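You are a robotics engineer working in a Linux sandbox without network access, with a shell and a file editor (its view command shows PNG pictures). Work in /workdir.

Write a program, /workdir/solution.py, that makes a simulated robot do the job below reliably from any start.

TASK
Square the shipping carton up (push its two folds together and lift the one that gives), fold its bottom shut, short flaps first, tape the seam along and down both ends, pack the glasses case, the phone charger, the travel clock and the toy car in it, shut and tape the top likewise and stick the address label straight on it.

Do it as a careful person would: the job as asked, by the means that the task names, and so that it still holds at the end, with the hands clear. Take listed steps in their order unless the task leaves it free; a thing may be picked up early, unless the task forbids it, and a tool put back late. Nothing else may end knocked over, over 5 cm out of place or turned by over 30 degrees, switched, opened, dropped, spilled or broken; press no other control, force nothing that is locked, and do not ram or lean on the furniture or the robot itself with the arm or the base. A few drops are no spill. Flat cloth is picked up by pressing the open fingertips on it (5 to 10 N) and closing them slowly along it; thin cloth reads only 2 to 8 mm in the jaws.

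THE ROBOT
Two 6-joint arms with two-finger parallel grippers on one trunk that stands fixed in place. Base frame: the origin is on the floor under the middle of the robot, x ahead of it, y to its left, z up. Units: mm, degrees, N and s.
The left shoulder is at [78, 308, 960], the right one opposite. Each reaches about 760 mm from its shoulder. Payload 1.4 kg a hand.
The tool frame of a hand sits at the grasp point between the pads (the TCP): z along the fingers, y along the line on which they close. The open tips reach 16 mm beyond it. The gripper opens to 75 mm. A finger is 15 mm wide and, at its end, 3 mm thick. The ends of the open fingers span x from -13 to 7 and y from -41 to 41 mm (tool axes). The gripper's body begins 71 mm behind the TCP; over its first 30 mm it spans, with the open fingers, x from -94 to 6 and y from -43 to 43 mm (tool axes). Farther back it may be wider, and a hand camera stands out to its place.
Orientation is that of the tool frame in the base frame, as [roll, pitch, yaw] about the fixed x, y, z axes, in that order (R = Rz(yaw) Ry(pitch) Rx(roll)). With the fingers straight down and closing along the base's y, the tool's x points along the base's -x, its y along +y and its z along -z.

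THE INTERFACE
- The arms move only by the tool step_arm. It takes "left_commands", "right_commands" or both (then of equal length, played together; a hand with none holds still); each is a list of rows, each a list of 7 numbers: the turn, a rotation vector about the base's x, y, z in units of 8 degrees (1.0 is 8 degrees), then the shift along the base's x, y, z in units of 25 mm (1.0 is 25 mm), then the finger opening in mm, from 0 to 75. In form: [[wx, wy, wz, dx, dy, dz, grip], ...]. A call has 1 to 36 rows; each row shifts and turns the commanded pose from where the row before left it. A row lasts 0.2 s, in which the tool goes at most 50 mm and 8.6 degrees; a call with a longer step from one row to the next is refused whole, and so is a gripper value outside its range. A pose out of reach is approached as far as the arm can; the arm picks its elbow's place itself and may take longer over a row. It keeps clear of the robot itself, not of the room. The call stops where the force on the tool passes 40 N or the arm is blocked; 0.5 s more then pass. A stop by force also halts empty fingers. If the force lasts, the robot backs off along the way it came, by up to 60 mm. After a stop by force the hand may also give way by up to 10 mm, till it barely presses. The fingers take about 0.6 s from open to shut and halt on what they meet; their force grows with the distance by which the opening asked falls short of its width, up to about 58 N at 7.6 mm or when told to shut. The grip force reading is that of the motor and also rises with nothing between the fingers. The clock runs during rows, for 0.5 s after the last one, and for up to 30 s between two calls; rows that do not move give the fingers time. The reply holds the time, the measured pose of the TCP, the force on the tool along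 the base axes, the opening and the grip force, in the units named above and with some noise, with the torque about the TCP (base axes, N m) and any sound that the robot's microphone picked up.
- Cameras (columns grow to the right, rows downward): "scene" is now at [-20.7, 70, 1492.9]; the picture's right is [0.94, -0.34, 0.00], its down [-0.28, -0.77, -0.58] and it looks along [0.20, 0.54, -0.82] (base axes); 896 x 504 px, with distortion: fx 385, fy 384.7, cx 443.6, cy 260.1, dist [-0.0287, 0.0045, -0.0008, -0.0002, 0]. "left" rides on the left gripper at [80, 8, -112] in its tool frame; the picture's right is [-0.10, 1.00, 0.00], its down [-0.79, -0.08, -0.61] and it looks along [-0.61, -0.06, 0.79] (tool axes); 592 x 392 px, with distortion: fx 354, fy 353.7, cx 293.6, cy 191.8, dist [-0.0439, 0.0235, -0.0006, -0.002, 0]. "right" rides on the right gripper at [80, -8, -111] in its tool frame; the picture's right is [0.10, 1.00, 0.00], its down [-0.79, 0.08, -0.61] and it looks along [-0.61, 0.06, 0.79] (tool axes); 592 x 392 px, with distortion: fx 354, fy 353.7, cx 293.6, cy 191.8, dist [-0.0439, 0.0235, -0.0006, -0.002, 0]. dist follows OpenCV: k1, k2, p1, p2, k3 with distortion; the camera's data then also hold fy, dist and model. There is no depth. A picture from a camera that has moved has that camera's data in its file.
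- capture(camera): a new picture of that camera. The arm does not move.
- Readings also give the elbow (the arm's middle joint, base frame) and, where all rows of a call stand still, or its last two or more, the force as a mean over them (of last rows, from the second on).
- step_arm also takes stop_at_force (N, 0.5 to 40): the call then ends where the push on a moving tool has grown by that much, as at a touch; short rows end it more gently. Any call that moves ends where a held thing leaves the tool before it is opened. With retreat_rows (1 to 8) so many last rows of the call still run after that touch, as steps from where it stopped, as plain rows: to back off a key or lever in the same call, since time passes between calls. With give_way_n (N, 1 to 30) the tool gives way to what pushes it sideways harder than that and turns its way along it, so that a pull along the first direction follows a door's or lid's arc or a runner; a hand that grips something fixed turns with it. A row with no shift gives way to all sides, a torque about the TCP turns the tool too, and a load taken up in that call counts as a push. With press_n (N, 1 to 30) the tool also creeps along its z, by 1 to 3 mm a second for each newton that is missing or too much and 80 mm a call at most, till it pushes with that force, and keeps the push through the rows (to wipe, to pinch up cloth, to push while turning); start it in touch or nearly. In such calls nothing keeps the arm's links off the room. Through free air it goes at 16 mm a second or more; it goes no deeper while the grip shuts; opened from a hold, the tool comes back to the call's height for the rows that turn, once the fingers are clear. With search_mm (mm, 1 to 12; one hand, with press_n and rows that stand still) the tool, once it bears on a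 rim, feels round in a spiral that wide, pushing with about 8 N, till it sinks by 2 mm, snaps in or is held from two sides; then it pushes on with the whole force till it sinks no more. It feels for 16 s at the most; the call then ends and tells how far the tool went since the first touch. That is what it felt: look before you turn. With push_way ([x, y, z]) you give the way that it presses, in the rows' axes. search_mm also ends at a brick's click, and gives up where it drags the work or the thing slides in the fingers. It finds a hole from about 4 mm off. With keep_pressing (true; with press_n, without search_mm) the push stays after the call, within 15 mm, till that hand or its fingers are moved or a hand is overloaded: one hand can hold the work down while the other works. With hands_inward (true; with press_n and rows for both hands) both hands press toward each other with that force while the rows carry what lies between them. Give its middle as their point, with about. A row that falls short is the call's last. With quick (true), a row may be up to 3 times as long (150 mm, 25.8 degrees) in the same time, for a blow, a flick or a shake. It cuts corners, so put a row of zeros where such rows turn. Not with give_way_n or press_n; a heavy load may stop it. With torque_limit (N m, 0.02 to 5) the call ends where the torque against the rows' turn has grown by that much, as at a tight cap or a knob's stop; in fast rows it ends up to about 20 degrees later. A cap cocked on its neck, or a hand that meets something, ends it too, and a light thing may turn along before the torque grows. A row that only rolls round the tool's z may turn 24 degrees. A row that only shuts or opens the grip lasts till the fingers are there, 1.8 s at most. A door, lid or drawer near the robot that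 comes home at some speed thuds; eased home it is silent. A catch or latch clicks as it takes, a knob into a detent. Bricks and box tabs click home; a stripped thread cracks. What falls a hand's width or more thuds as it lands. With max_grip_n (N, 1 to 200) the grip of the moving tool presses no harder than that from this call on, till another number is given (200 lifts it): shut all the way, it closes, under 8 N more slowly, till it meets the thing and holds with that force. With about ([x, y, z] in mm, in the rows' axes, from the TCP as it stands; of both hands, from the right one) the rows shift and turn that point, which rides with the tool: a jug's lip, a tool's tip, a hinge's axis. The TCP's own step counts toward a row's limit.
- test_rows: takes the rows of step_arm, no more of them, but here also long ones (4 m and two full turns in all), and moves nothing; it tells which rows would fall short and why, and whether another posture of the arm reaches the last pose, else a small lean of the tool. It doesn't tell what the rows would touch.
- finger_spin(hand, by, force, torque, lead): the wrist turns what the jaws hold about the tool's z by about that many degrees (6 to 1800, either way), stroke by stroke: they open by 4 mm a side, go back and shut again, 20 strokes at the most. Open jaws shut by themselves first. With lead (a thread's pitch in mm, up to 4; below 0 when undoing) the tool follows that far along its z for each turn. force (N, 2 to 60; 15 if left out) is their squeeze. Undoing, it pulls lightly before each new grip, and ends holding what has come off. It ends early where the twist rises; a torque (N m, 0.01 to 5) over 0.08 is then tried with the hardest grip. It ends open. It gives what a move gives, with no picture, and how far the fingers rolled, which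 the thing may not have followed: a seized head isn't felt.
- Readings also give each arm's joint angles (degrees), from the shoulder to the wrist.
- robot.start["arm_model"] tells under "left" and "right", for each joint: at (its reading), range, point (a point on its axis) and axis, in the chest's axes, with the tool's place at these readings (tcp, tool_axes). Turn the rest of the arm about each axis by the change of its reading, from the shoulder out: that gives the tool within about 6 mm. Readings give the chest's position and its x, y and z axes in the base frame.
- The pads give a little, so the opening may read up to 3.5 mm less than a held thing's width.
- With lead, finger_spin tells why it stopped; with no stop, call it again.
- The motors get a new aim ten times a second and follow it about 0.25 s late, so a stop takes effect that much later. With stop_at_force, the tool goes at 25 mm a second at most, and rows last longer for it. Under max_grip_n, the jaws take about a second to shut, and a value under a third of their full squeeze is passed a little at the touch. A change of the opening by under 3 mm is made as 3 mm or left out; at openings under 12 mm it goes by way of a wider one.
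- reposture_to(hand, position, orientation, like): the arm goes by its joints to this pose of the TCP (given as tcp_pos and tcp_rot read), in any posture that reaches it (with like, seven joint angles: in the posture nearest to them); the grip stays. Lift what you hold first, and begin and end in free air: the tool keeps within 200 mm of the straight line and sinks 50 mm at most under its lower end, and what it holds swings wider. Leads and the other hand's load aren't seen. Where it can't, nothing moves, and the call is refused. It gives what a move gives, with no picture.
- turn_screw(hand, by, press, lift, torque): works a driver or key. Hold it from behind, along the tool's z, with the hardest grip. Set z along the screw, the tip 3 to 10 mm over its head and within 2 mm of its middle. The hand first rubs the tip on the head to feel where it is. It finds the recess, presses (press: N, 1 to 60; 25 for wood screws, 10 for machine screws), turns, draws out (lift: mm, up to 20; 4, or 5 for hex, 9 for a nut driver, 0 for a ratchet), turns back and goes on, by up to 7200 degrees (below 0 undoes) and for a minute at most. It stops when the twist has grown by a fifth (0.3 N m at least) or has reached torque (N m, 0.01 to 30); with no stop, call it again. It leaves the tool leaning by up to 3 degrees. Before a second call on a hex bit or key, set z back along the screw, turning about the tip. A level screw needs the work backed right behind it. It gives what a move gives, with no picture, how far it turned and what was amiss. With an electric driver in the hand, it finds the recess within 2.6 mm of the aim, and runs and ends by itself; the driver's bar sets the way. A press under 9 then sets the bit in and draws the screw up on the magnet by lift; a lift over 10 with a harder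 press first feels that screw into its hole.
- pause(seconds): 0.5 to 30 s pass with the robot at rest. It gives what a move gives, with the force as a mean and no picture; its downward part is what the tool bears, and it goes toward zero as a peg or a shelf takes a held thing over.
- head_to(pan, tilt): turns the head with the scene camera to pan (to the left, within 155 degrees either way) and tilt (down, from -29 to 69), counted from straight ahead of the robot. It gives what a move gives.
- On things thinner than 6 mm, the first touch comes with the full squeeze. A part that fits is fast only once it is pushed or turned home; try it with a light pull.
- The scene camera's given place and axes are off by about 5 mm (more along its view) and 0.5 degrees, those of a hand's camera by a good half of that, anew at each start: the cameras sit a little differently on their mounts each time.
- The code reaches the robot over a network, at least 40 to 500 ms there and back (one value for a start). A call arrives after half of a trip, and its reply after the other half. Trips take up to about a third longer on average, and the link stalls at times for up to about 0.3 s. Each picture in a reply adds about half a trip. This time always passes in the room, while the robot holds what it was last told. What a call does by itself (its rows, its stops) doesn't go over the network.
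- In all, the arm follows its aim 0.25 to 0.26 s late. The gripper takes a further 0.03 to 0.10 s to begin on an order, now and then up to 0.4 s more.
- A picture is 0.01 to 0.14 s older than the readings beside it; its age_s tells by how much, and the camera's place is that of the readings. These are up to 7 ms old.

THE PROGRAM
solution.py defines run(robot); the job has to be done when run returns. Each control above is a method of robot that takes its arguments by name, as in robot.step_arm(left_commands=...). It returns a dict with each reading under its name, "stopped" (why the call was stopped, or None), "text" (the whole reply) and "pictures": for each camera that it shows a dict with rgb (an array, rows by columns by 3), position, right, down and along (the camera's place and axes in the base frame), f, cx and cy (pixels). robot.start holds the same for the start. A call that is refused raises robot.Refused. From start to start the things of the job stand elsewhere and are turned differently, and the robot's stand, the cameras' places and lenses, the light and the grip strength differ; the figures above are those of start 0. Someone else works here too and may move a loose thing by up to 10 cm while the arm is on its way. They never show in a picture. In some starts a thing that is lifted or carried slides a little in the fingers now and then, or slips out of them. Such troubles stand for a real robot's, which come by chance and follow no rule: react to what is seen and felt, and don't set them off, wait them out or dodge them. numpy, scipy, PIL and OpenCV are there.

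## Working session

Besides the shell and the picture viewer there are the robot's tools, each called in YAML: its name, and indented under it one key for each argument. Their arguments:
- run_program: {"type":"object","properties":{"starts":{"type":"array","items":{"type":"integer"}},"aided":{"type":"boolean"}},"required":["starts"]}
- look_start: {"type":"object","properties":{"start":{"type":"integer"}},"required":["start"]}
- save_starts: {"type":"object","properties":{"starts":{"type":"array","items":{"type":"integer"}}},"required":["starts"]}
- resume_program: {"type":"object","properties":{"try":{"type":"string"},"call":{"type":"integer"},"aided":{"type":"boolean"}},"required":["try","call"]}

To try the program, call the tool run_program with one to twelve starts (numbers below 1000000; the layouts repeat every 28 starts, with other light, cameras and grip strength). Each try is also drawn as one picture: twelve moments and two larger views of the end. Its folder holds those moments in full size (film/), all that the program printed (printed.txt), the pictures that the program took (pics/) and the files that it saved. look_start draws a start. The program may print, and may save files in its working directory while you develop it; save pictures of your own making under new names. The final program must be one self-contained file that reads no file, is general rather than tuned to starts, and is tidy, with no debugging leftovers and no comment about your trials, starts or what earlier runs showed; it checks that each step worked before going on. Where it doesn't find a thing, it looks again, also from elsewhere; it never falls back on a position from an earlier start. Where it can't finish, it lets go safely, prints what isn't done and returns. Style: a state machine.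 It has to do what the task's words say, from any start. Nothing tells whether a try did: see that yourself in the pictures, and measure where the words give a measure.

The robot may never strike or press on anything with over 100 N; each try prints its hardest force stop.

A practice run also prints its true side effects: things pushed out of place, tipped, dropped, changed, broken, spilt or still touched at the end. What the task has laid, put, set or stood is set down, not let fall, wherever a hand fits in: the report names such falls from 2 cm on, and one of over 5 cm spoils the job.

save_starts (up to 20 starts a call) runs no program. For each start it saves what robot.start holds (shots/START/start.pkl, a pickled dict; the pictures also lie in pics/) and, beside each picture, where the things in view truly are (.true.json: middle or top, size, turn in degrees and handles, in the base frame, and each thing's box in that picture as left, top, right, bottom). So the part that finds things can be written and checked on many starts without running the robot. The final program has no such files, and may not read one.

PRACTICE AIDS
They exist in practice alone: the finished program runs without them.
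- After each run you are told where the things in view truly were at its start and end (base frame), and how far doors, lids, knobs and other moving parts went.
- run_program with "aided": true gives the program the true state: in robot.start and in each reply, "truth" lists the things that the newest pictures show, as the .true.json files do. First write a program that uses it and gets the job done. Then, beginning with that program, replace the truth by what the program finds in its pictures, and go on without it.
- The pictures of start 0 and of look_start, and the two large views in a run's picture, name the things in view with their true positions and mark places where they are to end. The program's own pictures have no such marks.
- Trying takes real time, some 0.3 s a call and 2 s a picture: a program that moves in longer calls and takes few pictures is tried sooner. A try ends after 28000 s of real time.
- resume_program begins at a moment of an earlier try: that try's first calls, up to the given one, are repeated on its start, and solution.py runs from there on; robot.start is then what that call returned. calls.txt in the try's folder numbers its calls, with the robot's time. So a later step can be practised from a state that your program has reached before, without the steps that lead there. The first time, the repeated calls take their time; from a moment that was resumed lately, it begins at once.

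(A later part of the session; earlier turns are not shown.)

run_program:
  starts: [10]
  aided: true

```text
start 10: the program ran to its end; ended at 25 s after 20 calls; force stops 0; side effects: none; picture: runs/003_start10/film.png
truly, at the start (base frame, mm): glasses case middle [438.0, -317.0, 762.0], turned -81.0 degrees; shipping carton inside top [457.0, 83.0, 818.0], turned -96.0 degrees; phone charger middle [338.0, -251.0, 758.0], turned -87.0 degrees; travel clock middle [344.0, -327.0, 772.0], turned -78.0 degrees; toy car middle [354.0, -404.0, 763.0], turned -80.0 degrees; address label middle [580.0, -325.0, 815.0], turned -82.0 degrees; lost property tray middle [392.0, -323.0, 747.0], turned -83.0 degrees; shipping carton back bottom flap middle [398.0, -61.0, 751.0], turned to 0.0 degrees (shut 90.0, open 0.0); shipping carton front bottom flap middle [413.0, 88.0, 742.0], turned to 0.0 degrees (shut 90.0, open 0.0); shipping carton left bottom flap middle [421.0, 122.0, 748.0], turned to 0.0 degrees (shut 90.0, open 0.0); shipping carton right bottom flap middle [398.0, -97.0, 744.0], turned to -0.0 degrees (shut 90.0, open 0.0); shipping carton right wall middle [482.0, -106.0, 744.0], turned to 2.0 degrees (shut 90.0, open 0.0); shipping carton back wall middle [486.0, -71.0, 751.0], turned to 178.0 degrees (shut 90.0, open 0.0); shipping carton left wall middle [505.0, 114.0, 748.0], turned to 2.0 degrees (shut 90.0, open 0.0); label feeder middle [606.0, -322.0, 777.0], turned -82.0 degrees; shipping carton right top flap middle [567.0, -114.0, 744.0], turned to -0.0 degrees (shut 90.0, open 0.0)
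truly, at the end (base frame, mm): shipping carton middle [502.0, 79.0, 742.0], turned -96.0 degrees; glasses case middle [438.0, -317.0, 762.0], turned -81.0 degrees; shipping carton inside top [457.0, 83.0, 818.0], turned -96.0 degrees; phone charger middle [338.0, -251.0, 758.0], turned -87.0 degrees; travel clock middle [344.0, -327.0, 772.0], turned -78.0 degrees; toy car middle [354.0, -404.0, 763.0], turned -80.0 degrees; address label middle [580.0, -325.0, 815.0], turned -82.0 degrees; lost property tray middle [392.0, -323.0, 747.0], turned -83.0 degrees; red tape gun middle [485.0, 282.0, 769.0], turned -5.0 degrees; label feeder middle [606.0, -322.0, 777.0], turned -82.0 degrees; shipping carton right bottom flap middle [398.0, -97.0, 744.0], turned to -0.0 degrees (shut 90.0, open 0.0); shipping carton right wall middle [482.0, -106.0, 744.0], turned to 2.0 degrees (shut 90.0, open 0.0); shipping carton back bottom flap middle [398.0, -61.0, 751.0], turned to 0.0 degrees (shut 90.0, open 0.0); shipping carton back wall middle [486.0, -71.0, 751.0], turned to 178.0 degrees (shut 90.0, open 0.0)
truly, parts that move: shipping carton back bottom flap turns from 90 (shut) to 0 (open) degrees: 0 at the start, 0 to 0 on the way, 0 at the end; shipping carton front bottom flap turns from 90 (shut) to 0 (open) degrees: 0 at the start, 0 to 0 on the way, 0 at the end; shipping carton left bottom flap turns from 90 (shut) to 0 (open) degrees: 0 at the start, 0 to 0 on the way, 0 at the end; shipping carton right bottom flap turns from 90 (shut) to 0 (open) degrees: -0 at the start, -0 to -0 on the way, -0 at the end; shipping carton right wall turns from 90 (shut) to 0 (open) degrees: 2 at the start, 2 to 2 on the way, 2 at the end; shipping carton back wall turns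 from 90 (shut) to 0 (open) degrees: 178 at the start, 178 to 178 on the way, 178 at the end; shipping carton left wall turns from 90 (shut) to 0 (open) degrees: 2 at the start, 2 to 2 on the way, 2 at the end; shipping carton right top flap turns from 90 (shut) to 0 (open) degrees: -0 at the start, -0 to -0 on the way, -0 at the end
: [-0.1, -0.99, 0.03], "pivot": [529.0, -110.0, 744.0], "now": -0.0, "shut_open": [90.0, 0.0]}]
go right [300, -400, 1000] 4.6 None
   left [272.8, 30.1, 961.4] [-179.9, 0.6, 179.8] [0.4, -0.2, -0.6] [46.6, 21.9, 0.0, 82.5, 75.1, 90.4, 46.4]
   right [297.9, -399.7, 998.3] [-179.8, 0.4, 179.9] [-0.9, 0.5, -0.7] [-19.5, 5.5, 0.0, 94.6, 79.5, 90.1, -19.4]
go left [560, 80, 900] 7.3 None
   left [554.8, 77.3, 901.0] [-179.6, 29.4, -180.0] [-5.6, 3.1, -1.0] [26.1, 48.3, 0.0, 55.9, 48.8, 102.1, 23.1]
   right [297.9, -399.9, 998.3] [-179.8, 0.4, 179.9] [-1.3, 0.7, 0.2] [-19.5, 5.5, 0.0, 94.6, 79.5, 90.1, -19.4]
taken
dict_keys(['stopped', 'text', 'taken', 'truth', 'pictures'])
go left [640, 180, 920] 9.6 None
   left [640.4, 181.5, 923.2] [179.2, 40.4, 179.8] [-0.6, 0.8, -0.5] [13.4, 49.6, 0.0, 53.2, 37.8, 99.2, 10.1]
   right [297.9, -399.9, 998.3] [-179.8, 0.4, 179.9] [-1.5, 0.9, -0.8] [-19.5, 5.5, 0.0, 94.6, 79.5, 90.1, -19.4]
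go left [640, 20, 920] 11.7 None
   left [642.7, 82.7, 917.8] [-179.7, 40.4, 179.7] [-2.6, 0.1, -0.4] [23.0, 68.4, 0.0, 18.3, 55.0, 104.2, 17.6]
   right [297.9, -399.9, 998.3] [-179.8, 0.4, 179.9] [-0.6, 0.9, -0.9] [-19.5, 5.5, 0.0, 94.6, 79.5, 90.1, -19.4]
go left [640, 180, 830] 13.9 None
   left [638.9, 178.9, 828.1] [179.2, 34.5, -179.5] [-2.2, 0.0, -0.2] [13.4, 59.1, 0.0, 54.6, 32.8, 98.6, 11.6]
   right [297.9, -399.9, 998.3] [-179.8, 0.4, 179.9] [-1.1, 0.8, 0.3] [-19.5, 5.5, 0.0, 94.6, 79.5, 90.1, -19.4]
go left [640, 20, 830] 16.2 None
   left [636.3, 69.2, 823.4] [-179.8, 34.2, 179.5] [-0.9, 0.3, 0.2] [23.9, 79.4, 0.0, 15.2, 53.3, 102.7, 19.7]
   right [297.9, -399.9, 998.3] [-179.8, 0.4, 179.9] [-1.6, 0.1, -1.8] [-19.5, 5.5, 0.0, 94.6, 79.5, 90.1, -19.4]
go left [450, 400, 900] 20.1 None
   left [454.7, 397.5, 902.6] [179.8, 0.5, -179.4] [-3.3, -0.3, 0.4] [-12.6, 41.6, 0.0, 65.4, 72.5, 90.1, -12.0]
   right [297.9, -399.8, 998.3] [-179.8, 0.4, 179.9] [-1.9, 0.7, -0.9] [-19.5, 5.5, 0.0, 94.6, 79.5, 90.1, -19.4]
go left [450, 400, 900] 21.9 None
   left [455.5, 400.1, 906.8] [180.0, -6.7, -179.8] [-4.3, -0.8, -1.3] [-12.3, 51.4, 0.0, 48.9, 86.3, 91.5, -12.0]
   right [297.9, -399.9, 998.3] [-179.8, 0.4, 179.9] [-2.1, 0.4, -0.1] [-19.5, 5.5, 0.0, 94.6, 79.5, 90.1, -19.4]
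go left [300, 500, 1000] 24.5 None
   left [301.5, 503.5, 996.7] [179.3, -1.6, -179.7] [2.2, 0.5, 0.7] [-34.8, 18.4, 0.0, 79.6, 82.9, 91.5, -34.6]
   right [297.9, -399.9, 998.3] [-179.8, 0.4, 179.9] [-1.1, 0.9, -1.2] [-19.5, 5.5, 0.0, 94.6, 79.5, 90.1, -19.4]
```

```bash
cd /workdir; ls -R runs/003_start10; cut -c1-400 runs/003_start10/printed.txt | head -40; cat runs/003_start10/calls.txt | cut -c1-200
```

```text
runs/003_start10:
calls.txt
film
film.png
pics
printed.txt
solution.py

runs/003_start10/film:
00_0s.png
01_0s.png
02_7s.png
03_7s.png
04_14s.png
05_14s.png
06_20s.png
07_20s.png
08_25s.png
09_25s.png
10_25s.png
11_25s.png

runs/003_start10/pics:
000_left.json
000_left.png
000_right.json
000_right.png
000_scene.json
000_scene.png
007_left.json
007_left.png
009_left.json
009_left.png
011_left.json
011_left.png
014_left.json
014_left.png
016_left.json
016_left.png
019_left.json
019_left.png
021_left.json
021_left.png
023_scene.json
023_scene.png
/workdir/runs/003_start10 True
time_s: 1.1
left_tcp_pos: [272.9, 30.1, 961.5]
left_tcp_rot: [-179.9, 0.6, 179.8]
left_force: [-0.3, -0.7, 0.1]
left_mean force: [-0.19, 0.02, -0.37]
left_wrist_torque: [-0.04, -0.01, 0.0]
left_width: 75.0
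left_gripper_force: 0.1
left_joint angles: [46.6, 21.9, 0.0, 82.5, 75.1, 90.4, 46.4]
left_elbow: [141.0, 214.1, 1204.9]
right_tcp_pos: [310.9, -242.6, 960.5]
right_tcp_rot: [179.5, 0.2, 180.0]
right_force: [-0.3, 1.0, -0.4]
right_mean force: [-0.02, -0.34, 0.1]
right_wrist_torque: [0.01, 0.04, -0.02]
right_width: 75.0
right_gripper_force: 0.0
right_joint angles: [10.8, 6.1, 0.0, 102.7, 71.0, 89.6, 10.8]
right_elbow: [107.1, -291.1, 1223.1]
left joints allow a turn about the tool's z of: [170.0, -70.0]
chest position: [-0.1, -0.1, 959.9]
chest axes: [[1.0, 0.0, 0.0], [0.0, 1.0, 0.0], [0.0, 0.0, 1.0]]
head pan, tilt: [-9.5, 57.6]
dict_keys(['stopped', 'text', 'time_s', 'left_tcp_pos', 'left_tcp_rot', 'left_force', 'left_mean force', 'left_wrist_torque', 'left_width', 'left_gripper_force', 'left_joint angles', 'left_elbow', 'right_tcp_pos', 'right_tcp_rot', 'right_force', 'right_mean force', 'right_wrist_torque', 'right_width', 'right_gripper_force', 'right_joint angles', 'right_elbow', "left joints allow a turn about the t
still 2.3 None
   left [272.9, 30.1, 961.5] [-179.9, 0.6, 179.8] [-0.2, -1.0, 0.0] [46.6, 21.9, 0.0, 82.5, 75.1, 90.4, 46.4]
   right [310.9, -242.6, 960.5] [179.5, 0.2, 180.0] [0.2, 0.5, 0.0] [10.8, 6.1, 0.0, 102.7, 71.0, 89.6, 10.8]
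left hand would fall short: row 1 (row 1: joint 4 at its end (1 is at the shoulder); short by 390.0 mm and 0.0 degrees; no clear posture reaches the last pose from here)
[{"name": "glasses case", "centre": [438.0, -317.0, 762.0], "size": [145.0, 54.0, 36.0], "yaw": -81.0, "tilt": 0, "foot_top_z": [744.0, 780.0]}, {"name": "shipping carton inside", "top": [457.0, 83.0, 818.0], "size": [208.0, 138.0], "yaw": -96.0}, {"name": "phone charger", "centre": [338.0, -251.0, 758.0], "size": [30.0, 59.0, 28.0], "yaw": -87.0, "tilt": 0, "foot_top_z": [744.0, 772.0]}, {"name":
go right [300, -400, 1000] 4.6 None
   left [272.8, 30.1, 961.4] [-179.9, 0.6, 179.8] [0.4, -0.2, -0.6] [46.6, 21.9, 0.0, 82.5, 75.1, 90.4, 46.4]
   right [297.9, -399.7, 998.3] [-179.8, 0.4, 179.9] [-0.9, 0.5, -0.7] [-19.5, 5.5, 0.0, 94.6, 79.5, 90.1, -19.4]
go left [560, 80, 900] 7.3 None
   left [554.8, 77.3, 901.0] [-179.6, 29.4, -180.0] [-5.6, 3.1, -1.0] [26.1, 48.3, 0.0, 55.9, 48.8, 102.1, 23.1]
   right [297.9, -399.9, 998.3] [-179.8, 0.4, 179.9] [-1.3, 0.7, 0.2] [-19.5, 5.5, 0.0, 94.6, 79.5, 90.1, -19.4]
taken
dict_keys(['stopped', 'text', 'taken', 'truth', 'pictures'])
go left [640, 180, 920] 9.6 None
   left [640.4, 181.5, 923.2] [179.2, 40.4, 179.8] [-0.6, 0.8, -0.5] [13.4, 49.6, 0.0, 53.2, 37.8, 99.2, 10.1]
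1 1.1 s step_arm
2 2.3 s step_arm
3 2.5 s test_rows
4 4.6 s step_arm
5 7.3 s step_arm
6 7.6 s capture
7 9.6 s step_arm
8 9.9 s capture
9 11.7 s step_arm
10 11.9 s capture
11 13.9 s step_arm
12 14.2 s capture
13 16.2 s step_arm
14 16.4 s capture
15 20.1 s step_arm
16 20.4 s capture
17 21.9 s step_arm
18 22.2 s capture
19 24.5 s step_arm
20 24.8 s capture
```

```bash
cd /workdir; cat > dev/mont.py <<'EOF'
import sys
from PIL import Image, ImageDraw
def mont(files,out,cols=2,scale=1.0):
    ims=[Image.open(f).convert('RGB') for f in files]
    ims=[im.resize((int(im.width*scale),int(im.height*scale)),Image.LANCZOS) if scale!=1 else im for im in ims]
    w=max(i.width for i in ims);h=max(i.height for i in ims)
    rows=(len(ims)+cols-1)//cols
    W=Image.new('RGB',(w*cols,h*rows))
    for k,im in enumerate(ims):
        W.paste(im,((k%cols)*w,(k//cols)*h))
        ImageDraw.Draw(W).text(((k%cols)*w+3,(k//cols)*h+3),files[k].split('/')[-1],fill=(255,255,0))
    W.save(out)
if __name__=='__main__':
    mont(sys.argv[4:],sys.argv[1],int(sys.argv[2]),float(sys.argv[3]))
EOF
P=runs/003_start10/pics; python3 dev/mont.py pics/m.png 2 1.3 $P/007_left.png $P/009_left.png $P/011_left.png $P/014_left.png $P/019_left.png $P/021_left.png
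```

```text
(no output)
```

View /workdir/pics/m.png

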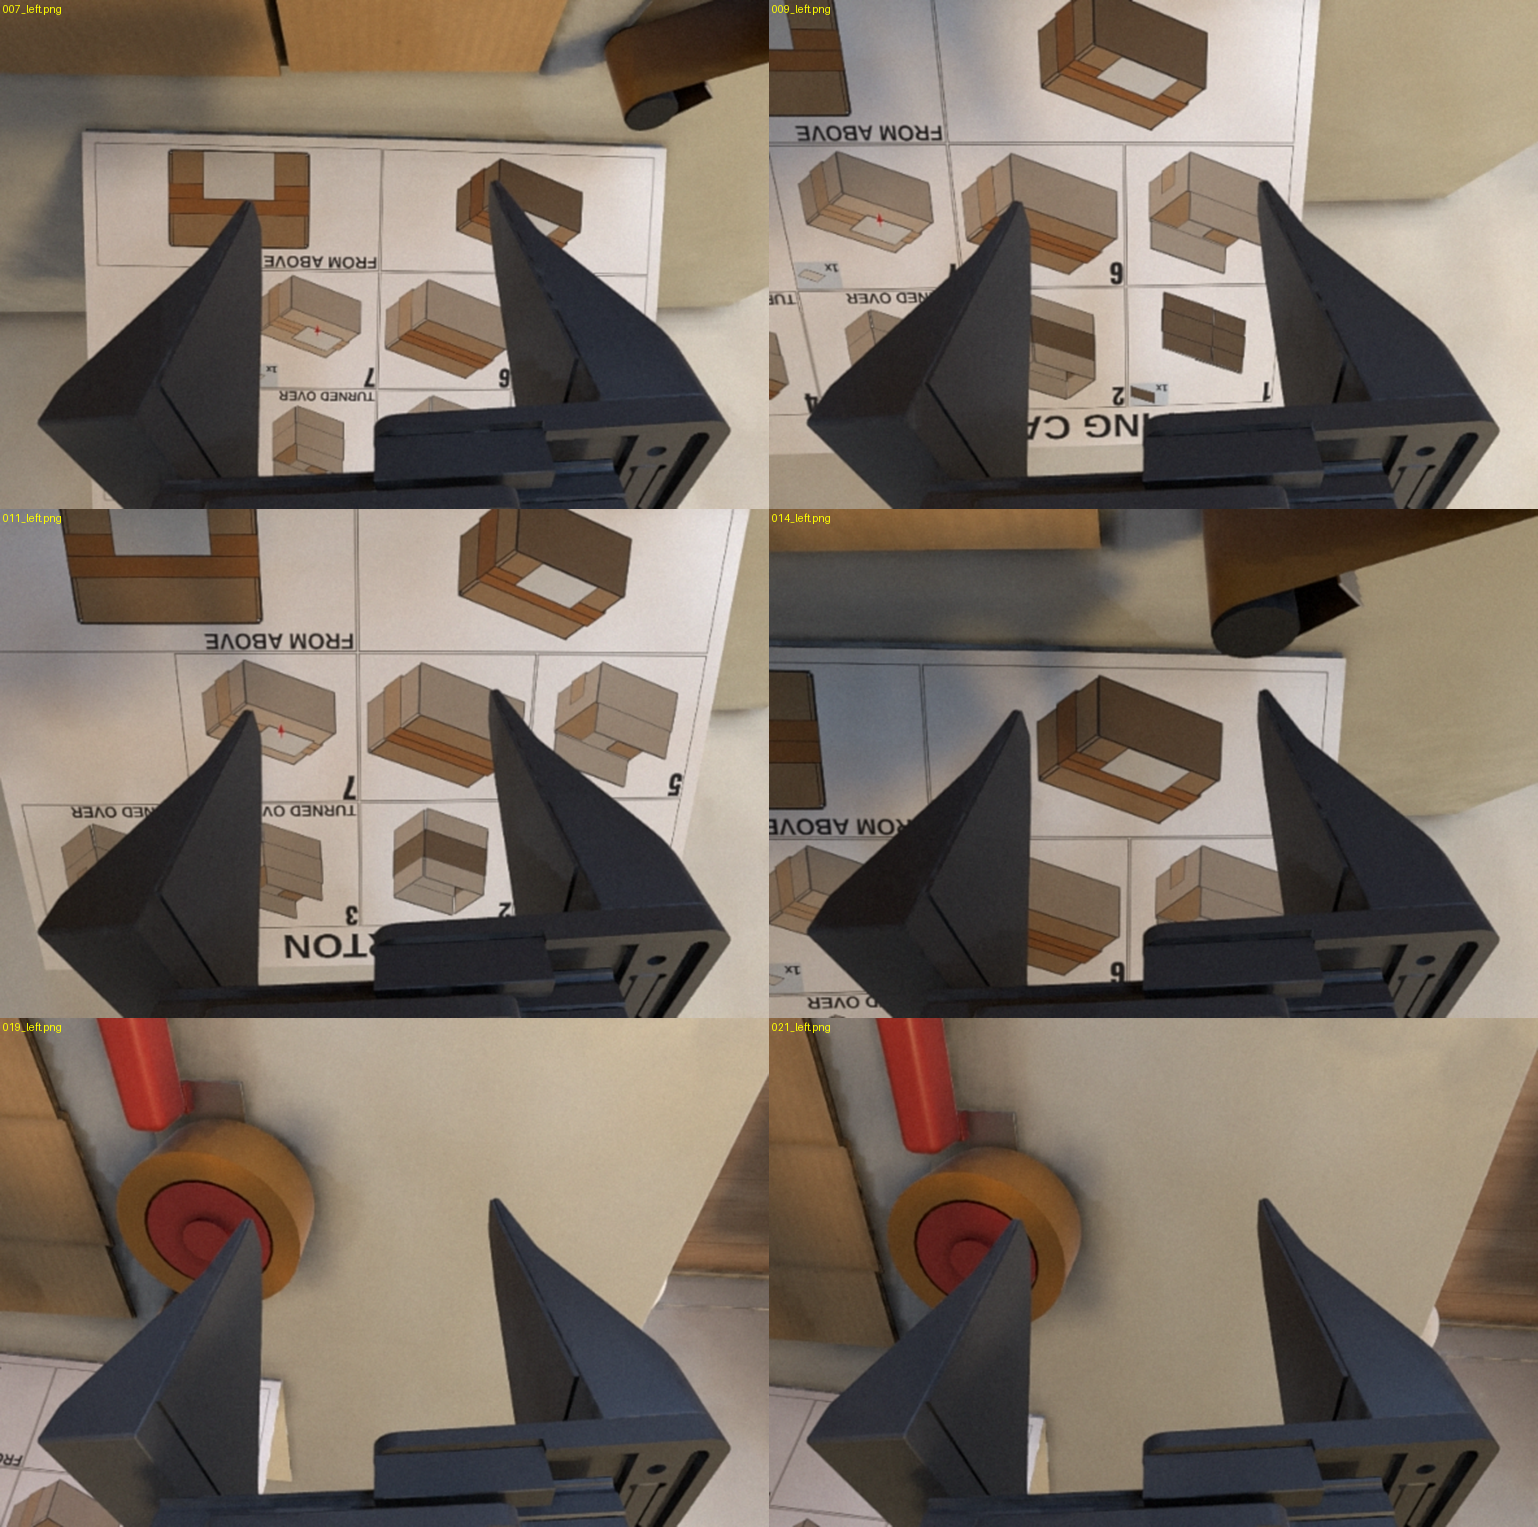

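View /workdir/runs/003_start10/film.png

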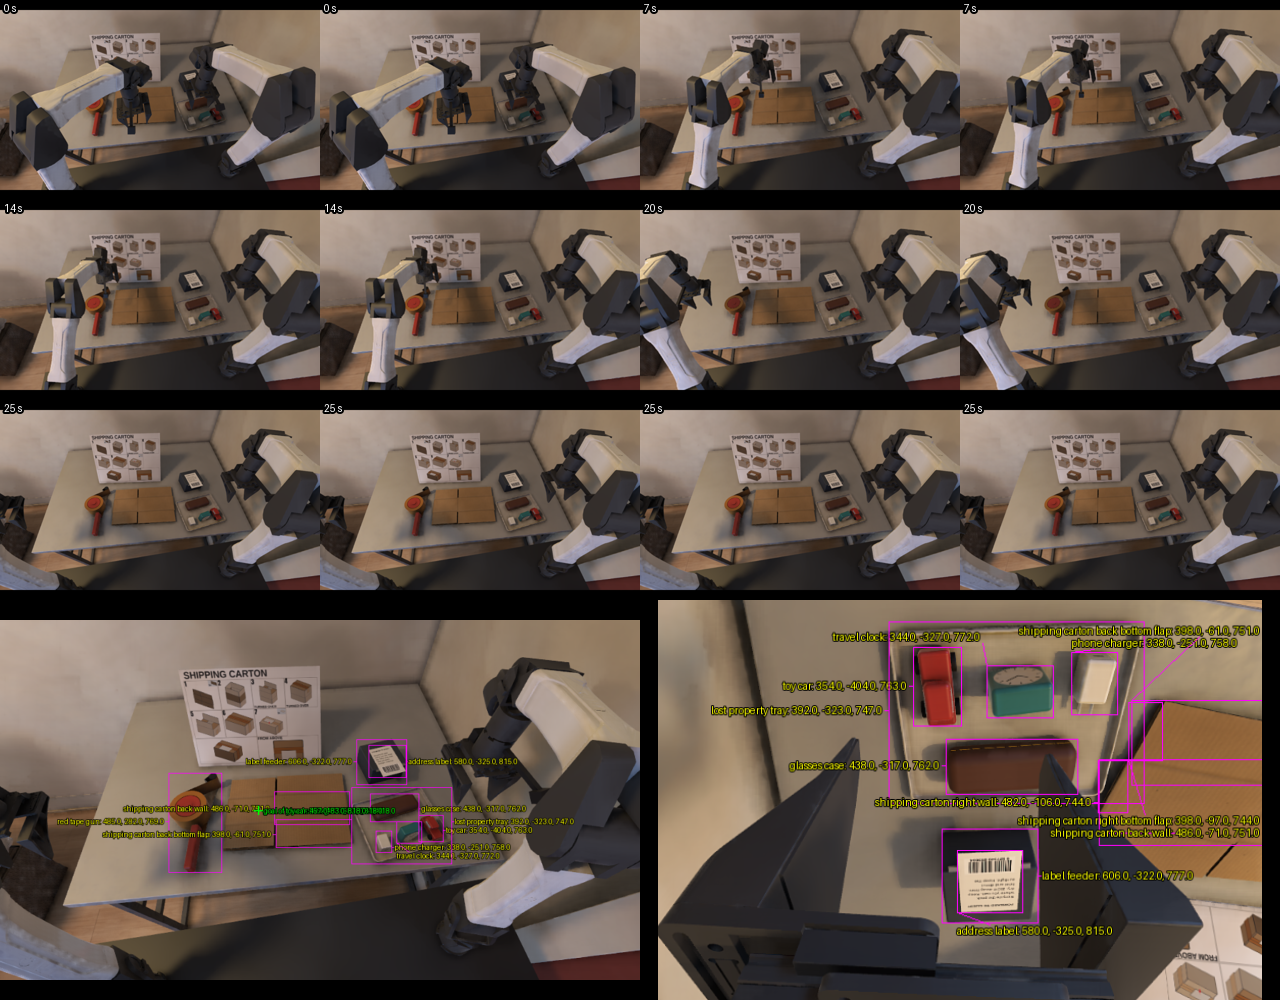

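```bash
cd /workdir; cat > dev/kin.py <<'EOF'
import math
import numpy as np
import cv2
from scipy.spatial.transform import Rotation

HANDS = ('left', 'right')
SIDE = {'left': 1.0, 'right': -1.0}
X, Y, Z = np.eye(3)


def vec(*a):
    return np.array(a, float)


def unit(v):
    v = np.asarray(v, float)
    return v / np.linalg.norm(v)


def rot(axis, deg):
    return Rotation.from_rotvec(unit(axis) * math.radians(deg)).as_matrix()


def rotvec(R):
    return np.degrees(Rotation.from_matrix(R).as_rotvec())


def from_rotvec(w):
    return Rotation.from_rotvec(np.radians(w)).as_matrix()


def from_rpy(rpy):
    return Rotation.from_euler('xyz', rpy, degrees=True).as_matrix()


def to_rpy(R):
    return Rotation.from_matrix(R).as_euler('xyz', degrees=True)


def axes(z, x):
    """Tool frame with the fingers along z and the camera's side towards x."""
    z = unit(z)
    x = unit(np.asarray(x, float) - z * np.dot(x, z))
    return np.c_[x, np.cross(z, x), z]


def wrap(deg, period=360.0):
    return (deg + period / 2) % period - period / 2


UPPER, FORE, FORE_SKEW, WRIST, HAND, CRANK, HUB = 264.0, 252.2, 13.76, 73.9, 166.5, 44.0, 20.0
Q_LOW = vec(-148, -88, 19, -88, 2, -118)
Q_HIGH = vec(173, 118, 175, 88, 178, 118)


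def base_of(hand):
    return vec(60, 300 * SIDE[hand], 960)


def ik(hand, p, R):
    """Joint angles for a tool pose; the elbow's angle runs on below its range when out of reach."""
    s = SIDE[hand]
    z, x = R[:, 2], R[:, 0]
    c = p - HAND * z - CRANK * x - base_of(hand)
    phi = math.atan2(c[1], c[0])
    r, t = vec(math.cos(phi), math.sin(phi), 0), vec(-math.sin(phi), math.cos(phi), 0)
    side = math.asin(max(-1, min(1, z @ t)))
    a = math.atan2(z @ r, z[2]) % (2 * math.pi)
    n = -math.cos(a) * r + math.sin(a) * Z
    roll = math.degrees(math.atan2(np.cross(-n, x) @ z, -n @ x))
    wr, wz = c @ r - HUB - WRIST * math.sin(a), c[2] - WRIST * math.cos(a)
    d = math.hypot(wr, wz)
    k = (d * d - UPPER ** 2 - FORE ** 2) / (2 * UPPER * FORE)
    bend = math.acos(max(-1, min(1, k)))
    q2 = math.degrees(math.atan2(wr, wz) - math.atan2(FORE * math.sin(bend), UPPER + FORE * math.cos(bend)))
    q4 = math.degrees(bend) + FORE_SKEW
    q5 = math.degrees(a) - q2 - q4
    q4 -= max(0.0, d - UPPER - FORE)
    return vec(-s * math.degrees(phi), q2, q4, q5, 90 + s * math.degrees(side), -s * roll)


def fk(hand, q):
    """Shoulder, elbow, wrist, wrist centre, TCP and tool axes at these joint angles."""
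    s = SIDE[hand]
    phi = math.radians(-s * q[0])
    r, t = vec(math.cos(phi), math.sin(phi), 0), vec(-math.sin(phi), math.cos(phi), 0)
    way = lambda deg: math.sin(math.radians(deg)) * r + math.cos(math.radians(deg)) * Z
    shoulder = base_of(hand) + HUB * r
    elbow = shoulder + UPPER * way(q[1])
    wrist = elbow + FORE * way(q[1] + q[2] - FORE_SKEW)
    u, n = way(q[1] + q[2] + q[3]), way(q[1] + q[2] + q[3] - 90)
    centre = wrist + WRIST * u
    side = math.radians(s * (q[4] - 90))
    z = math.cos(side) * u + math.sin(side) * t
    R = axes(z, rot(z, -s * q[5]) @ -n)
    return shoulder, elbow, wrist, centre, centre + HAND * z + CRANK * R[:, 0], R


def margin(hand, p, R):
    """Degrees by which the joint nearest to its end stays clear of it."""
    q = ik(hand, np.asarray(p, float), R)
    return float(min((q - Q_LOW).min(), (Q_HIGH - q).min()))
EOF
python3 - <<'EOF'
import sys; sys.path.insert(0,'dev')
from kin import *
import pickle
for s in (0,1,13,18):
    st=pickle.load(open(f'shots/{s}/start.pkl','rb'))
    for h in HANDS:
        q=np.delete(st[h+'_joint angles'],2)
        p=np.array(st[h+'_tcp_pos']);R=from_rpy(st[h+'_tcp_rot'])
        print(h,np.round(ik(h,p,R)-q,2), np.round(fk(h,q)[4]-p,1), np.round(rotvec(fk(h,q)[5]@R.T),2))
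print(ik('left',vec(642.7, 82.7, 917.8),from_rpy([-179.7, 40.4, 179.7])), [23.0, 68.4, 0.0, 18.3, 55.0, 104.2, 17.6])
EOF
```

```text
left [ 0.02  0.   -0.08  0.07 -0.04 -0.08] [-0.1  0.1 -0.3] [0.04 0.01 0.1 ]
right [ 0.02 -0.02  0.06  0.02 -0.08 -0.09] [0.5 0.1 0.1] [-0.  -0.1 -0.1]
left [ 0.03  0.08 -0.1   0.07  0.07  0.13] [-0.1  0.2  0.1] [-0.08  0.02 -0.1 ]
right [-0.01  0.1  -0.1   0.11 -0.07 -0.  ] [-0.1 -0.1  0. ] [-0.1  -0.07 -0.  ]
left [-0.02  0.06 -0.   -0.01  0.   -0.02] [-0.1 -0.1  0.3] [-0.04 -0.03 -0.  ]
right [0.06 0.   0.01 0.02 0.07 0.06] [ 0.  -0.2 -0. ] [ 0.02 -0.07 -0.  ]
left [-0.08 -0.05 -0.03  0.04 -0.07 -0.08] [-0.2 -0.3 -0.4] [ 0.08 -0.    0.  ]
right [ 0.06  0.06 -0.02  0.02 -0.   -0.04] [-0.2 -0.2  0.2] [-0.04 -0.05 -0.1 ]
[ 23.02644385  68.44217538  18.21665378  55.11557403 104.21472005
  17.66787638] [23.0, 68.4, 0.0, 18.3, 55.0, 104.2, 17.6]
```

```bash
cd /workdir; cat > dev/xlib.py <<'EOF'
# experiment helper library
import sys, json, pickle
sys.path.insert(0,'/workdir/dev')
from kin import *
np.set_printoptions(precision=1,suppress=True,linewidth=200)
class B:
    def __init__(s,robot):
        s.r=robot; s.S=dict(robot.start); s.grip={h:round(s.S.get(h+'_width',75)) for h in HANDS}; s.T={}; s.n=0
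        s.up(robot.start)
        if 'left_tcp_pos' not in s.S: s.up(robot.pause(seconds=0.5)); s.grip={h:round(s.S.get(h+'_width',75)) for h in HANDS}
    def up(s,r):
        s.S.update(r)
        for t in r.get('truth',[]) or []: s.T[t['name'].replace('shipping carton','C')]=t
        return r
    def pos(s,h): return np.array(s.S[h+'_tcp_pos'])
    def R(s,h): return from_rpy(s.S[h+'_tcp_rot'])
    def show(s,tag,hs=HANDS):
        print(tag,'t',s.S['time_s'],s.S['stopped'] or '', [l for l in s.S['text'].split('\n') if 'sound' in l or 'heard' in l])
        for h in hs: print('   ',h[0],s.pos(h),np.array(s.S[h+'_tcp_rot']),'F',np.array(s.S[h+'_force']),'w',s.S[h+'_width'],'q',np.delete(s.S[h+'_joint angles'],2))
    def rows(s,h,way,step,turn):
        p0,R0=s.pos(h),s.R(h); out=[]
        for w in way:
            p=p0 if w[0] is None else np.array(w[0],float); R=R0 if len(w)<2 or w[1] is None else w[1]
            if len(w)>2 and w[2] is not None: s.grip[h]=w[2]
            rv=rotvec(R@R0.T); d=p-p0
            n=max(1,int(np.ceil(max(np.linalg.norm(rv)/turn,np.linalg.norm(d)/step))))
            m=margin(h,p,R)
            if m<0: print('  !! margin',h,p,round(m,1),ik(h,p,R))
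            out+= [[*(rv/8/n),*(d/25/n),s.grip[h]]]*n
            p0,R0=p,R
        return out
    def go(s,left=None,right=None,step=30,turn=7,tag='go',quiet=False,**kw):
        rows={h:s.rows(h,w,step,turn) for h,w in (('left',left),('right',right)) if w is not None}
        n=max(len(r) for r in rows.values())
        for h in rows: rows[h]+=[[0]*6+[s.grip[h]]]*(n-len(rows[h]))
        for i in range(0,n,36):
            r=s.up(s.r.step_arm(**{h+'_commands':[list(map(float,x)) for x in rows[h][i:i+36]] for h in rows},**kw))
            if r['stopped']: break
        if not quiet: s.show(tag,list(rows))
        return r
    def cap(s,c='scene'):
        r=s.r.capture(camera=c); s.up({'truth':r.get('truth')}); s.last=r; return r['pictures'][c]
    def carton(s,c='scene'):
        s.cap(c); T={t['name'].replace('shipping carton','C'):t for t in s.last['truth']}
        print('   CARTON',' '.join('%s=%s'%(''.join(w[0] if w not in('back',) else 'k' for w in n.split()[1:]),t['now']) for n,t in sorted(T.items()) if 'now' in t), {k:T['C'][k] for k in ('centre','yaw','tilt')} if 'C' in T else '')
        return T
def tl(a,yaw=0,side=0):
    return rot(Z,yaw)@rot(X,side)@rot(Y,-a)@axes(-Z,-X)
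CAM={'left':(vec(80,8,-112),vec(-.61,-.06,.79)),'right':(vec(80,-8,-111),vec(-.61,.06,.79))}
def view(h,target,direction,dist,up=0.0):
    """pose that looks at target along direction, target in the upper part of picture"""
    best=None; d=unit(direction)
    a=rot(Y,-17)@unit(CAM[h][1]) if True else None
    A=axes(a,X)
    for k in range(0,360,10):
        R=rot(d,k)@axes(d,X if abs(d[0])<.9 else Y)@A.T
        p=np.array(target)-d*dist-R@CAM[h][0]
        m=min(margin(h,p,R),15)-abs(ik(h,p,R)[5])*0.03
        if p[2]<815 or (p+R@CAM[h][0])[2]<800: continue
        if best is None or m>best[0]: best=(m,p,R)
    return best
EOF
cat > solution.py <<'EOF'
import sys; sys.path.insert(0,'/workdir/dev')
from xlib import *
def run(robot):
    b=B(robot)
    # does the command persist?
    for i in range(8):
        b.up(robot.step_arm(left_commands=[[0,0,0,0.02,0,0,75]])); b.show('nudge',['left'])
    b.go(left=[([380,250,980],tl(0))],right=[([330,-300,1000],tl(0))])
    G=vec(485,282,769); u=rot(Z,-5)@X; v=rot(Z,-5)@Y
    n=0
    for tgt,d,dist in [(G,(0.3,0,-1),330),(G+u*110,(0.4,0,-1),220),(G+u*110,(0.5,-0.6,-1),220),(G+u*110,(0.5,0.7,-1),220),(G+u*120,(0.4,1,-0.7),220),(G+u*120,(0.4,-1,-0.7),220),(G-u*90,(0.3,0,-1),220),(G-u*90,(0.3,0.8,-1),220),(G-u*90,(0.3,-0.8,-1),220),(G,(0.2,-1,-0.6),280),(G,(0.2,1,-0.6),280)]:
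        r=view('left',tgt,d,dist)
        print(d,r and (r[0],r[1]))
        if r is None or r[0]<-3: continue
        b.go(left=[(b.pos('left')+Z*20,),(r[1]+Z*20,r[2]),(r[1],r[2])]); b.cap('left')
    b.go(left=[([300,500,1000],tl(0))])
    F=vec(590,-323,800)
    for tgt,d,dist in [(F,(0.5,0,-1),240),(F,(1,0,-0.5),240),(F,(0.5,1,-0.5),240),(F,(0.5,-1,-0.5),240)]:
        r=view('right',tgt,d,dist)
        print(d,r and (r[0],r[1]))
        if r is None or r[0]<-3: continue
        b.go(right=[(b.pos('right')+Z*20,),(r[1]+Z*20,r[2]),(r[1],r[2])]); b.cap('right')
    b.go(right=[([300,-400,1000],tl(0))])
    b.cap()
EOF
python3 - <<'EOF'
import sys; sys.path.insert(0,'/workdir/dev')
from xlib import *
print(rot(Y,-17)@unit(CAM['left'][1]))
G=vec(485,282,769); u=rot(Z,-5)@X; v=rot(Z,-5)@Y
for tgt,d,dist in [(G,(0.3,0,-1),330),(G+u*110,(0.4,0,-1),220),(G+u*110,(0.5,-0.6,-1),220),(G+u*110,(0.5,0.7,-1),220),(G+u*120,(0.4,1,-0.7),220),(G+u*120,(0.4,-1,-0.7),220),(G-u*90,(0.3,0,-1),220),(G-u*90,(0.3,0.8,-1),220),(G-u*90,(0.3,-0.8,-1),220),(G,(0.2,-1,-0.6),280),(G,(0.2,1,-0.6),280)]:
    r=view('left',tgt,d,dist); print(d,r and (r[0],r[1],to_rpy(r[2])))
EOF
```

```text
[-0.8 -0.1  0.6]
(0.3, 0, -1) (np.float64(13.638164427046693), array([423.5, 326.9, 959.1]), array([148.7, -48.7, 120. ]))
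(0.4, 0, -1) (np.float64(13.443794298776336), array([557.3, 317.3, 850.7]), array([142.3, -45.9, 124.7]))
(0.5, -0.6, -1) (np.float64(13.10441725295773), array([555.3, 352.5, 815.2]), array([159.2, -18.3, 115.8]))
(0.5, 0.7, -1) (np.float64(12.19998318902265), array([571.7, 186.6, 815.8]), array([-154.3,  -21.5,  -97.7]))
(0.4, 1, -0.7) (np.float64(-13.932749813308313), array([618.1, 184. , 816.4]), array([-115. ,  -27.6,  -70.9]))
(0.4, -1, -0.7) (np.float64(-4.044733261874397), array([617.9, 359.4, 815.9]), array([110.2, -22.2,  73.4]))
(0.3, 0, -1) (np.float64(14.454738968087247), array([344.5, 326.6, 847.4]), array([156.8, -42.3, 143.1]))
(0.3, 0.8, -1) (np.float64(8.000881916177946), array([393.7, 200.7, 815.2]), array([-156. ,  -20.9,  -84.1]))
(0.3, -0.8, -1) (np.float64(7.645512754550923), array([399.8, 377.1, 818.6]), array([144.1, -20.9,  84.1]))
(0.2, -1, -0.6) (np.float64(2.8909022965387745), array([484.9, 431.4, 815.3]), array([143.8,  -0.4,  81.5]))
(0.2, 1, -0.6) (np.float64(-8.669438949725167), array([485.4, 132.8, 815.7]), array([-147.7,   -3.7,  -76.7]))
```

```bash
cd /workdir; sed -i 's/a=rot(Y,-17)@unit(CAM\[h\]\[1\]) if True else None/a=rot(Y,15)@unit(CAM[h][1])/' dev/xlib.py; python3 - <<'EOF'
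import sys; sys.path.insert(0,'/workdir/dev')
from xlib import *
G=vec(485,282,769); u=rot(Z,-5)@X; v=rot(Z,-5)@Y
for tgt,d,dist in [(G,(0.3,0,-1),330),(G+u*110,(0.4,0,-1),220),(G+u*110,(0.5,-0.6,-1),220),(G+u*110,(0.5,0.7,-1),220),(G+u*120,(0.4,1,-0.7),220),(G+u*120,(0.4,-1,-0.7),220),(G-u*90,(0.3,0,-1),220),(G-u*90,(0.3,0.8,-1),220),(G-u*90,(0.3,-0.8,-1),220),(G,(0.2,-1,-0.6),280),(G,(0.2,1,-0.6),280)]:
    r=view('left',tgt,d,dist); print(d,r and (r[0],r[1],to_rpy(r[2])))
EOF
```

```text
(0.3, 0, -1) (np.float64(13.630124249483266), array([438.2, 253. , 959.2]), array([159.9, -16.1, 115.5]))
(0.4, 0, -1) (np.float64(13.485351139087195), array([571.9, 243.4, 852.1]), array([155.2, -13.9, 116.7]))
(0.5, -0.6, -1) (np.float64(13.721047042959498), array([578.5, 296.3, 855.2]), array([-179.5,   15.1,  136.2]))
(0.5, 0.7, -1) (np.float64(13.144182954997627), array([561.5, 202.1, 816.1]), array([143.3, -55.2, 104.8]))
(0.4, 1, -0.7) (np.float64(12.240641078364975), array([578.6, 222.3, 840.9]), array([-171.4,   33.1,  -98.2]))
(0.4, -1, -0.7) (np.float64(12.996359357918472), array([587.2, 324. , 841.2]), array([-175.9,   33.9,  120.4]))
(0.3, 0, -1) (np.float64(14.915415630320178), array([399.5, 283.8, 859.6]), array([173.4,  -6.2, 170.7]))
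(0.3, 0.8, -1) (np.float64(13.27161958114845), array([399.1, 249.3, 850.3]), array([ 154.4,   11.8, -142.5]))
(0.3, -0.8, -1) (np.float64(14.060130237518477), array([376.5, 365.9, 815.1]), array([-162.6,  -60.4, -100.2]))
(0.2, -1, -0.6) (np.float64(12.086386049268548), array([465. , 390.1, 869.2]), array([-179.2,   36.7,  106.2]))
(0.2, 1, -0.6) (np.float64(12.024674001900507), array([433.9, 155.3, 827.9]), array([-115.1,  -41.3,  -15.7]))
```

run_program:
  starts: [10]
  aided: true

```text
start 10: the program ran to its end; ended at 67 s after 42 calls; force stops 0; side effects: none; picture: runs/004_start10/film.png
truly, at the start (base frame, mm): glasses case middle [438.0, -317.0, 762.0], turned -81.0 degrees; shipping carton inside top [457.0, 83.0, 818.0], turned -96.0 degrees; phone charger middle [338.0, -251.0, 758.0], turned -87.0 degrees; travel clock middle [344.0, -327.0, 772.0], turned -78.0 degrees; toy car middle [354.0, -404.0, 763.0], turned -80.0 degrees; address label middle [580.0, -325.0, 815.0], turned -82.0 degrees; lost property tray middle [392.0, -323.0, 747.0], turned -83.0 degrees; shipping carton back bottom flap middle [398.0, -61.0, 751.0], turned to 0.0 degrees (shut 90.0, open 0.0); shipping carton front bottom flap middle [413.0, 88.0, 742.0], turned to 0.0 degrees (shut 90.0, open 0.0); shipping carton left bottom flap middle [421.0, 122.0, 748.0], turned to 0.0 degrees (shut 90.0, open 0.0); shipping carton right bottom flap middle [398.0, -97.0, 744.0], turned to -0.0 degrees (shut 90.0, open 0.0); shipping carton right wall middle [482.0, -106.0, 744.0], turned to 2.0 degrees (shut 90.0, open 0.0); shipping carton back wall middle [486.0, -71.0, 751.0], turned to 178.0 degrees (shut 90.0, open 0.0); shipping carton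 left wall middle [505.0, 114.0, 748.0], turned to 2.0 degrees (shut 90.0, open 0.0); label feeder middle [606.0, -322.0, 777.0], turned -82.0 degrees; shipping carton right top flap middle [567.0, -114.0, 744.0], turned to -0.0 degrees (shut 90.0, open 0.0)
truly, at the end (base frame, mm): shipping carton middle [502.0, 79.0, 742.0], turned -96.0 degrees; glasses case middle [438.0, -317.0, 762.0], turned -81.0 degrees; shipping carton inside top [457.0, 83.0, 818.0], turned -96.0 degrees; phone charger middle [338.0, -251.0, 758.0], turned -87.0 degrees; travel clock middle [344.0, -327.0, 772.0], turned -78.0 degrees; toy car middle [354.0, -404.0, 763.0], turned -80.0 degrees; address label middle [580.0, -325.0, 815.0], turned -82.0 degrees; red tape gun middle [485.0, 283.0, 769.0], turned -5.0 degrees; lost property tray middle [392.0, -323.0, 747.0], turned -83.0 degrees; shipping carton left bottom flap middle [421.0, 122.0, 748.0], turned to 0.0 degrees (shut 90.0, open 0.0); shipping carton left wall middle [505.0, 114.0, 748.0], turned to 2.0 degrees (shut 90.0, open 0.0); shipping carton front bottom flap middle [413.0, 88.0, 742.0], turned to 0.0 degrees (shut 90.0, open 0.0); shipping carton left top flap middle [590.0, 105.0, 748.0], turned to 0.0 degrees (shut 90.0, open 0.0); label feeder middle [606.0, -322.0, 777.0], turned -82.0 degrees; shipping carton front top flap middle [590.0, 69.0, 742.0], turned to 0.0 degrees (shut 90.0, open 0.0); shipping carton right bottom flap middle [398.0, -97.0, 744.0], turned to -0.0 degrees (shut 90.0, open 0.0)
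truly, parts that move: shipping carton back bottom flap turns from 90 (shut) to 0 (open) degrees: 0 at the start, 0 to 0 on the way, 0 at the end; shipping carton front bottom flap turns from 90 (shut) to 0 (open) degrees: 0 at the start, 0 to 0 on the way, 0 at the end; shipping carton left bottom flap turns from 90 (shut) to 0 (open) degrees: 0 at the start, 0 to 0 on the way, 0 at the end; shipping carton right bottom flap turns from 90 (shut) to 0 (open) degrees: -0 at the start, -0 to -0 on the way, -0 at the end; shipping carton right wall turns from 90 (shut) to 0 (open) degrees: 2 at the start, 2 to 2 on the way, 2 at the end; shipping carton back wall turns from 90 (shut) to 0 (open) degrees: 178 at the start, 178 to 178 on the way, 178 at the end; shipping carton left wall turns from 90 (shut) to 0 (open) degrees: 2 at the start, 2 to 2 on the way, 2 at the end; shipping carton right top flap turns from 90 (shut) to 0 (open) degrees: -0 at the start, -0 to -0 on the way, -0 at the end
33.2 -47.2 121. ] F [-1.8  1.6  0.1] w 75.0 q [ 29.3  85.5  23.7  79.9 151.8 -45.6]
(0.4, -1, -0.7) (np.float64(12.996359357918472), array([587.2, 324. , 841.2]))
go t 30.3  []
    l [588.9 327.8 841. ] [-175.8   33.6  120.3] F [ 3.3 -0.3 -0.4] w 75.0 q [ -9.   62.5  42.4  66.   57.3 -67.3]
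(0.3, 0, -1) (np.float64(14.915415630320178), array([399.5, 283.8, 859.6]))
go t 33.9  []
    l [400.2 282.9 858.3] [174.5  -5.5 170.9] F [-0.1  0.3  0.6] w 75.0 q [ 6.1 34.2 89.5 61.5 95.7 -3. ]
(0.3, 0.8, -1) (np.float64(13.27161958114845), array([399.1, 249.3, 850.3]))
go t 37.1  []
    l [399.4 248.8 854.5] [ 154.9   11.4 -142. ] F [-0.8  0.4  1.2] w 75.0 q [ 14.1  38.9  84.1  71.3 113.7  57.7]
(0.3, -0.8, -1) (np.float64(14.060130237518477), array([376.5, 365.9, 815.1]))
go t 41.7  []
    l [374.6 363.4 812.4] [-164.4  -59.9 -100.3] F [-2.3 -1.1  1.4] w 75.0 q [-37.5  60.6  88.6  72.8  40.7  31.2]
(0.2, -1, -0.6) (np.float64(12.086386049268548), array([465. , 390.1, 869.2]))
go t 44.5  []
    l [399.6 371.9 844. ] [-131.8  -32.7 -153.4] F [-1.1 -1.2  0.5] w 75.0 q [-31.4  61.8  68.2  86.9  44.5  -5.8]
(0.2, 1, -0.6) (np.float64(12.024674001900507), array([433.9, 155.3, 827.9]))
  !! margin left [399.6 371.9 864. ] -1.5 [-31.4  59.6  67.8  89.5  44.5  -5.8]
go t 45.9  []
    l [399.4 370.9 845.4] [-132.   -32.9 -153.4] F [ 1.9  1.4 -1.1] w 75.0 q [-31.2  61.6  68.4  86.9  44.7  -5.5]
go t 47.5  []
    l [385.6 387.2 870.9] [-139.5  -26.6 -155.2] F [ 1.   1.1 -0.8] w 75.0 q [-31.5  53.9  70.3  87.2  52.8  -7.6]
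(0.5, 0, -1) (np.float64(13.859472259479347), array([ 559.7, -298.7,  903.9]))
go t 50.4  []
    r [ 559.7 -302.3  906.5] [-156.    -3.8 -135.5] F [ 1.  -0.1  0. ] w 75.0 q [  9.7  53.1  48.5  67.  111.6 -37.8]
(1, 0, -0.5) (np.float64(14.96021568741216), array([ 508.6, -322.2,  875.4]))
go t 53.8  []
    r [ 510.9 -320.4  877.6] [-175.1   40.5 -178.2] F [1.3 0.1 1.9] w 75.0 q [ -1.3  19.2 113.2   7.   92.9  -2.3]
(0.5, 1, -0.5) (np.float64(12.783960767738023), array([ 555.5, -400.4,  871.6]))
go t 57.1  []
    r [ 556.  -401.9  877.6] [ 174.8   42.1 -126.5] F [ 1.5 -0.7  1.1] w 75.0 q [-20.7  53.4  53.6  65.7  48.1 -73.4]
(0.5, -1, -0.5) (np.float64(12.619246356810914), array([ 552.1, -247.4,  871.8]))
go t 62.3  []
    r [ 549.4 -247.5  864.4] [179.8  43.  113.6] F [-0.8 -0.8  0.8] w 75.0 q [ 15.5  47.9  66.7  57.6 132.4  78.8]
go t 66.1  []
    r [ 298.2 -399.   992.7] [-179.8   -0.3  179.8] F [-1.6  0.9 -2. ] w 75.0 q [-19.2   6.1  95.4  78.8  90.3 -19. ]
```

```bash
cd /workdir; head -18 runs/004_start10/printed.txt | cut -c1-150; ls runs/004_start10/pics | grep png | tr '\n' ' '; P=runs/004_start10/pics; python3 dev/mont.py pics/m.png 3 1 $(ls $P/*_left.png | tail -n +2 | head -9) $(ls $P/*_right.png | tail -n +3)
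```

```text
nudge t 0.9  []
    l [272.9  30.1 961.5] [-179.9    0.6  179.8] F [-0.3 -0.7  0.1] w 75.0 q [46.6 21.9 82.5 75.1 90.4 46.4]
nudge t 1.9  []
    l [273.1  30.4 961.4] [-179.9    0.6  179.8] F [-1.5  0.9 -0.1] w 75.0 q [46.6 21.9 82.5 75.2 90.4 46.4]
nudge t 2.8  []
    l [273.2  30.4 961.4] [-179.9    0.6  179.8] F [-1.6  0.7 -0.1] w 75.0 q [46.6 21.9 82.5 75.1 90.4 46.4]
nudge t 3.8  []
    l [273.2  30.7 961.3] [-179.9    0.6  179.9] F [-0.8  0.5  0.1] w 75.0 q [46.5 21.9 82.5 75.2 90.4 46.4]
nudge t 4.8  []
    l [273.2  30.7 961.3] [-179.9    0.6  179.9] F [-0.9  1.3 -1.1] w 75.0 q [46.5 21.9 82.5 75.2 90.4 46.4]
nudge t 5.8  []
    l [273.2  30.5 961.4] [-179.9    0.6  179.9] F [-0.8  1.4 -1.3] w 75.0 q [46.5 21.9 82.4 75.2 90.4 46.4]
nudge t 6.8  []
    l [273.2  30.5 961.4] [-179.9    0.6  179.9] F [-1.   1.  -0.5] w 75.0 q [46.5 21.9 82.4 75.2 90.4 46.4]
nudge t 7.8  []
    l [273.9  30.2 962.2] [-179.8    0.7  179.8] F [-1.8  1.3 -0.9] w 75.0 q [46.4 21.9 82.3 75.2 90.4 46.3]
go t 10.3  []
    l [380.6 248.3 980.5] [179.6   0.4 179.9] F [-3.  -0.7 -1.4] w 75.0 q [ 8.3 21.2 79.3 79.3 90.5  8.2]
000_left.png 000_right.png 000_scene.png 013_left.png 015_left.png 018_left.png 020_left.png 023_left.png 025_left.png 028_left.png 030_left.png 033_left.png 035_left.png 037_left.png 041_right.png 044_right.png 046_right.png 049_right.png 051_scene.png 
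```

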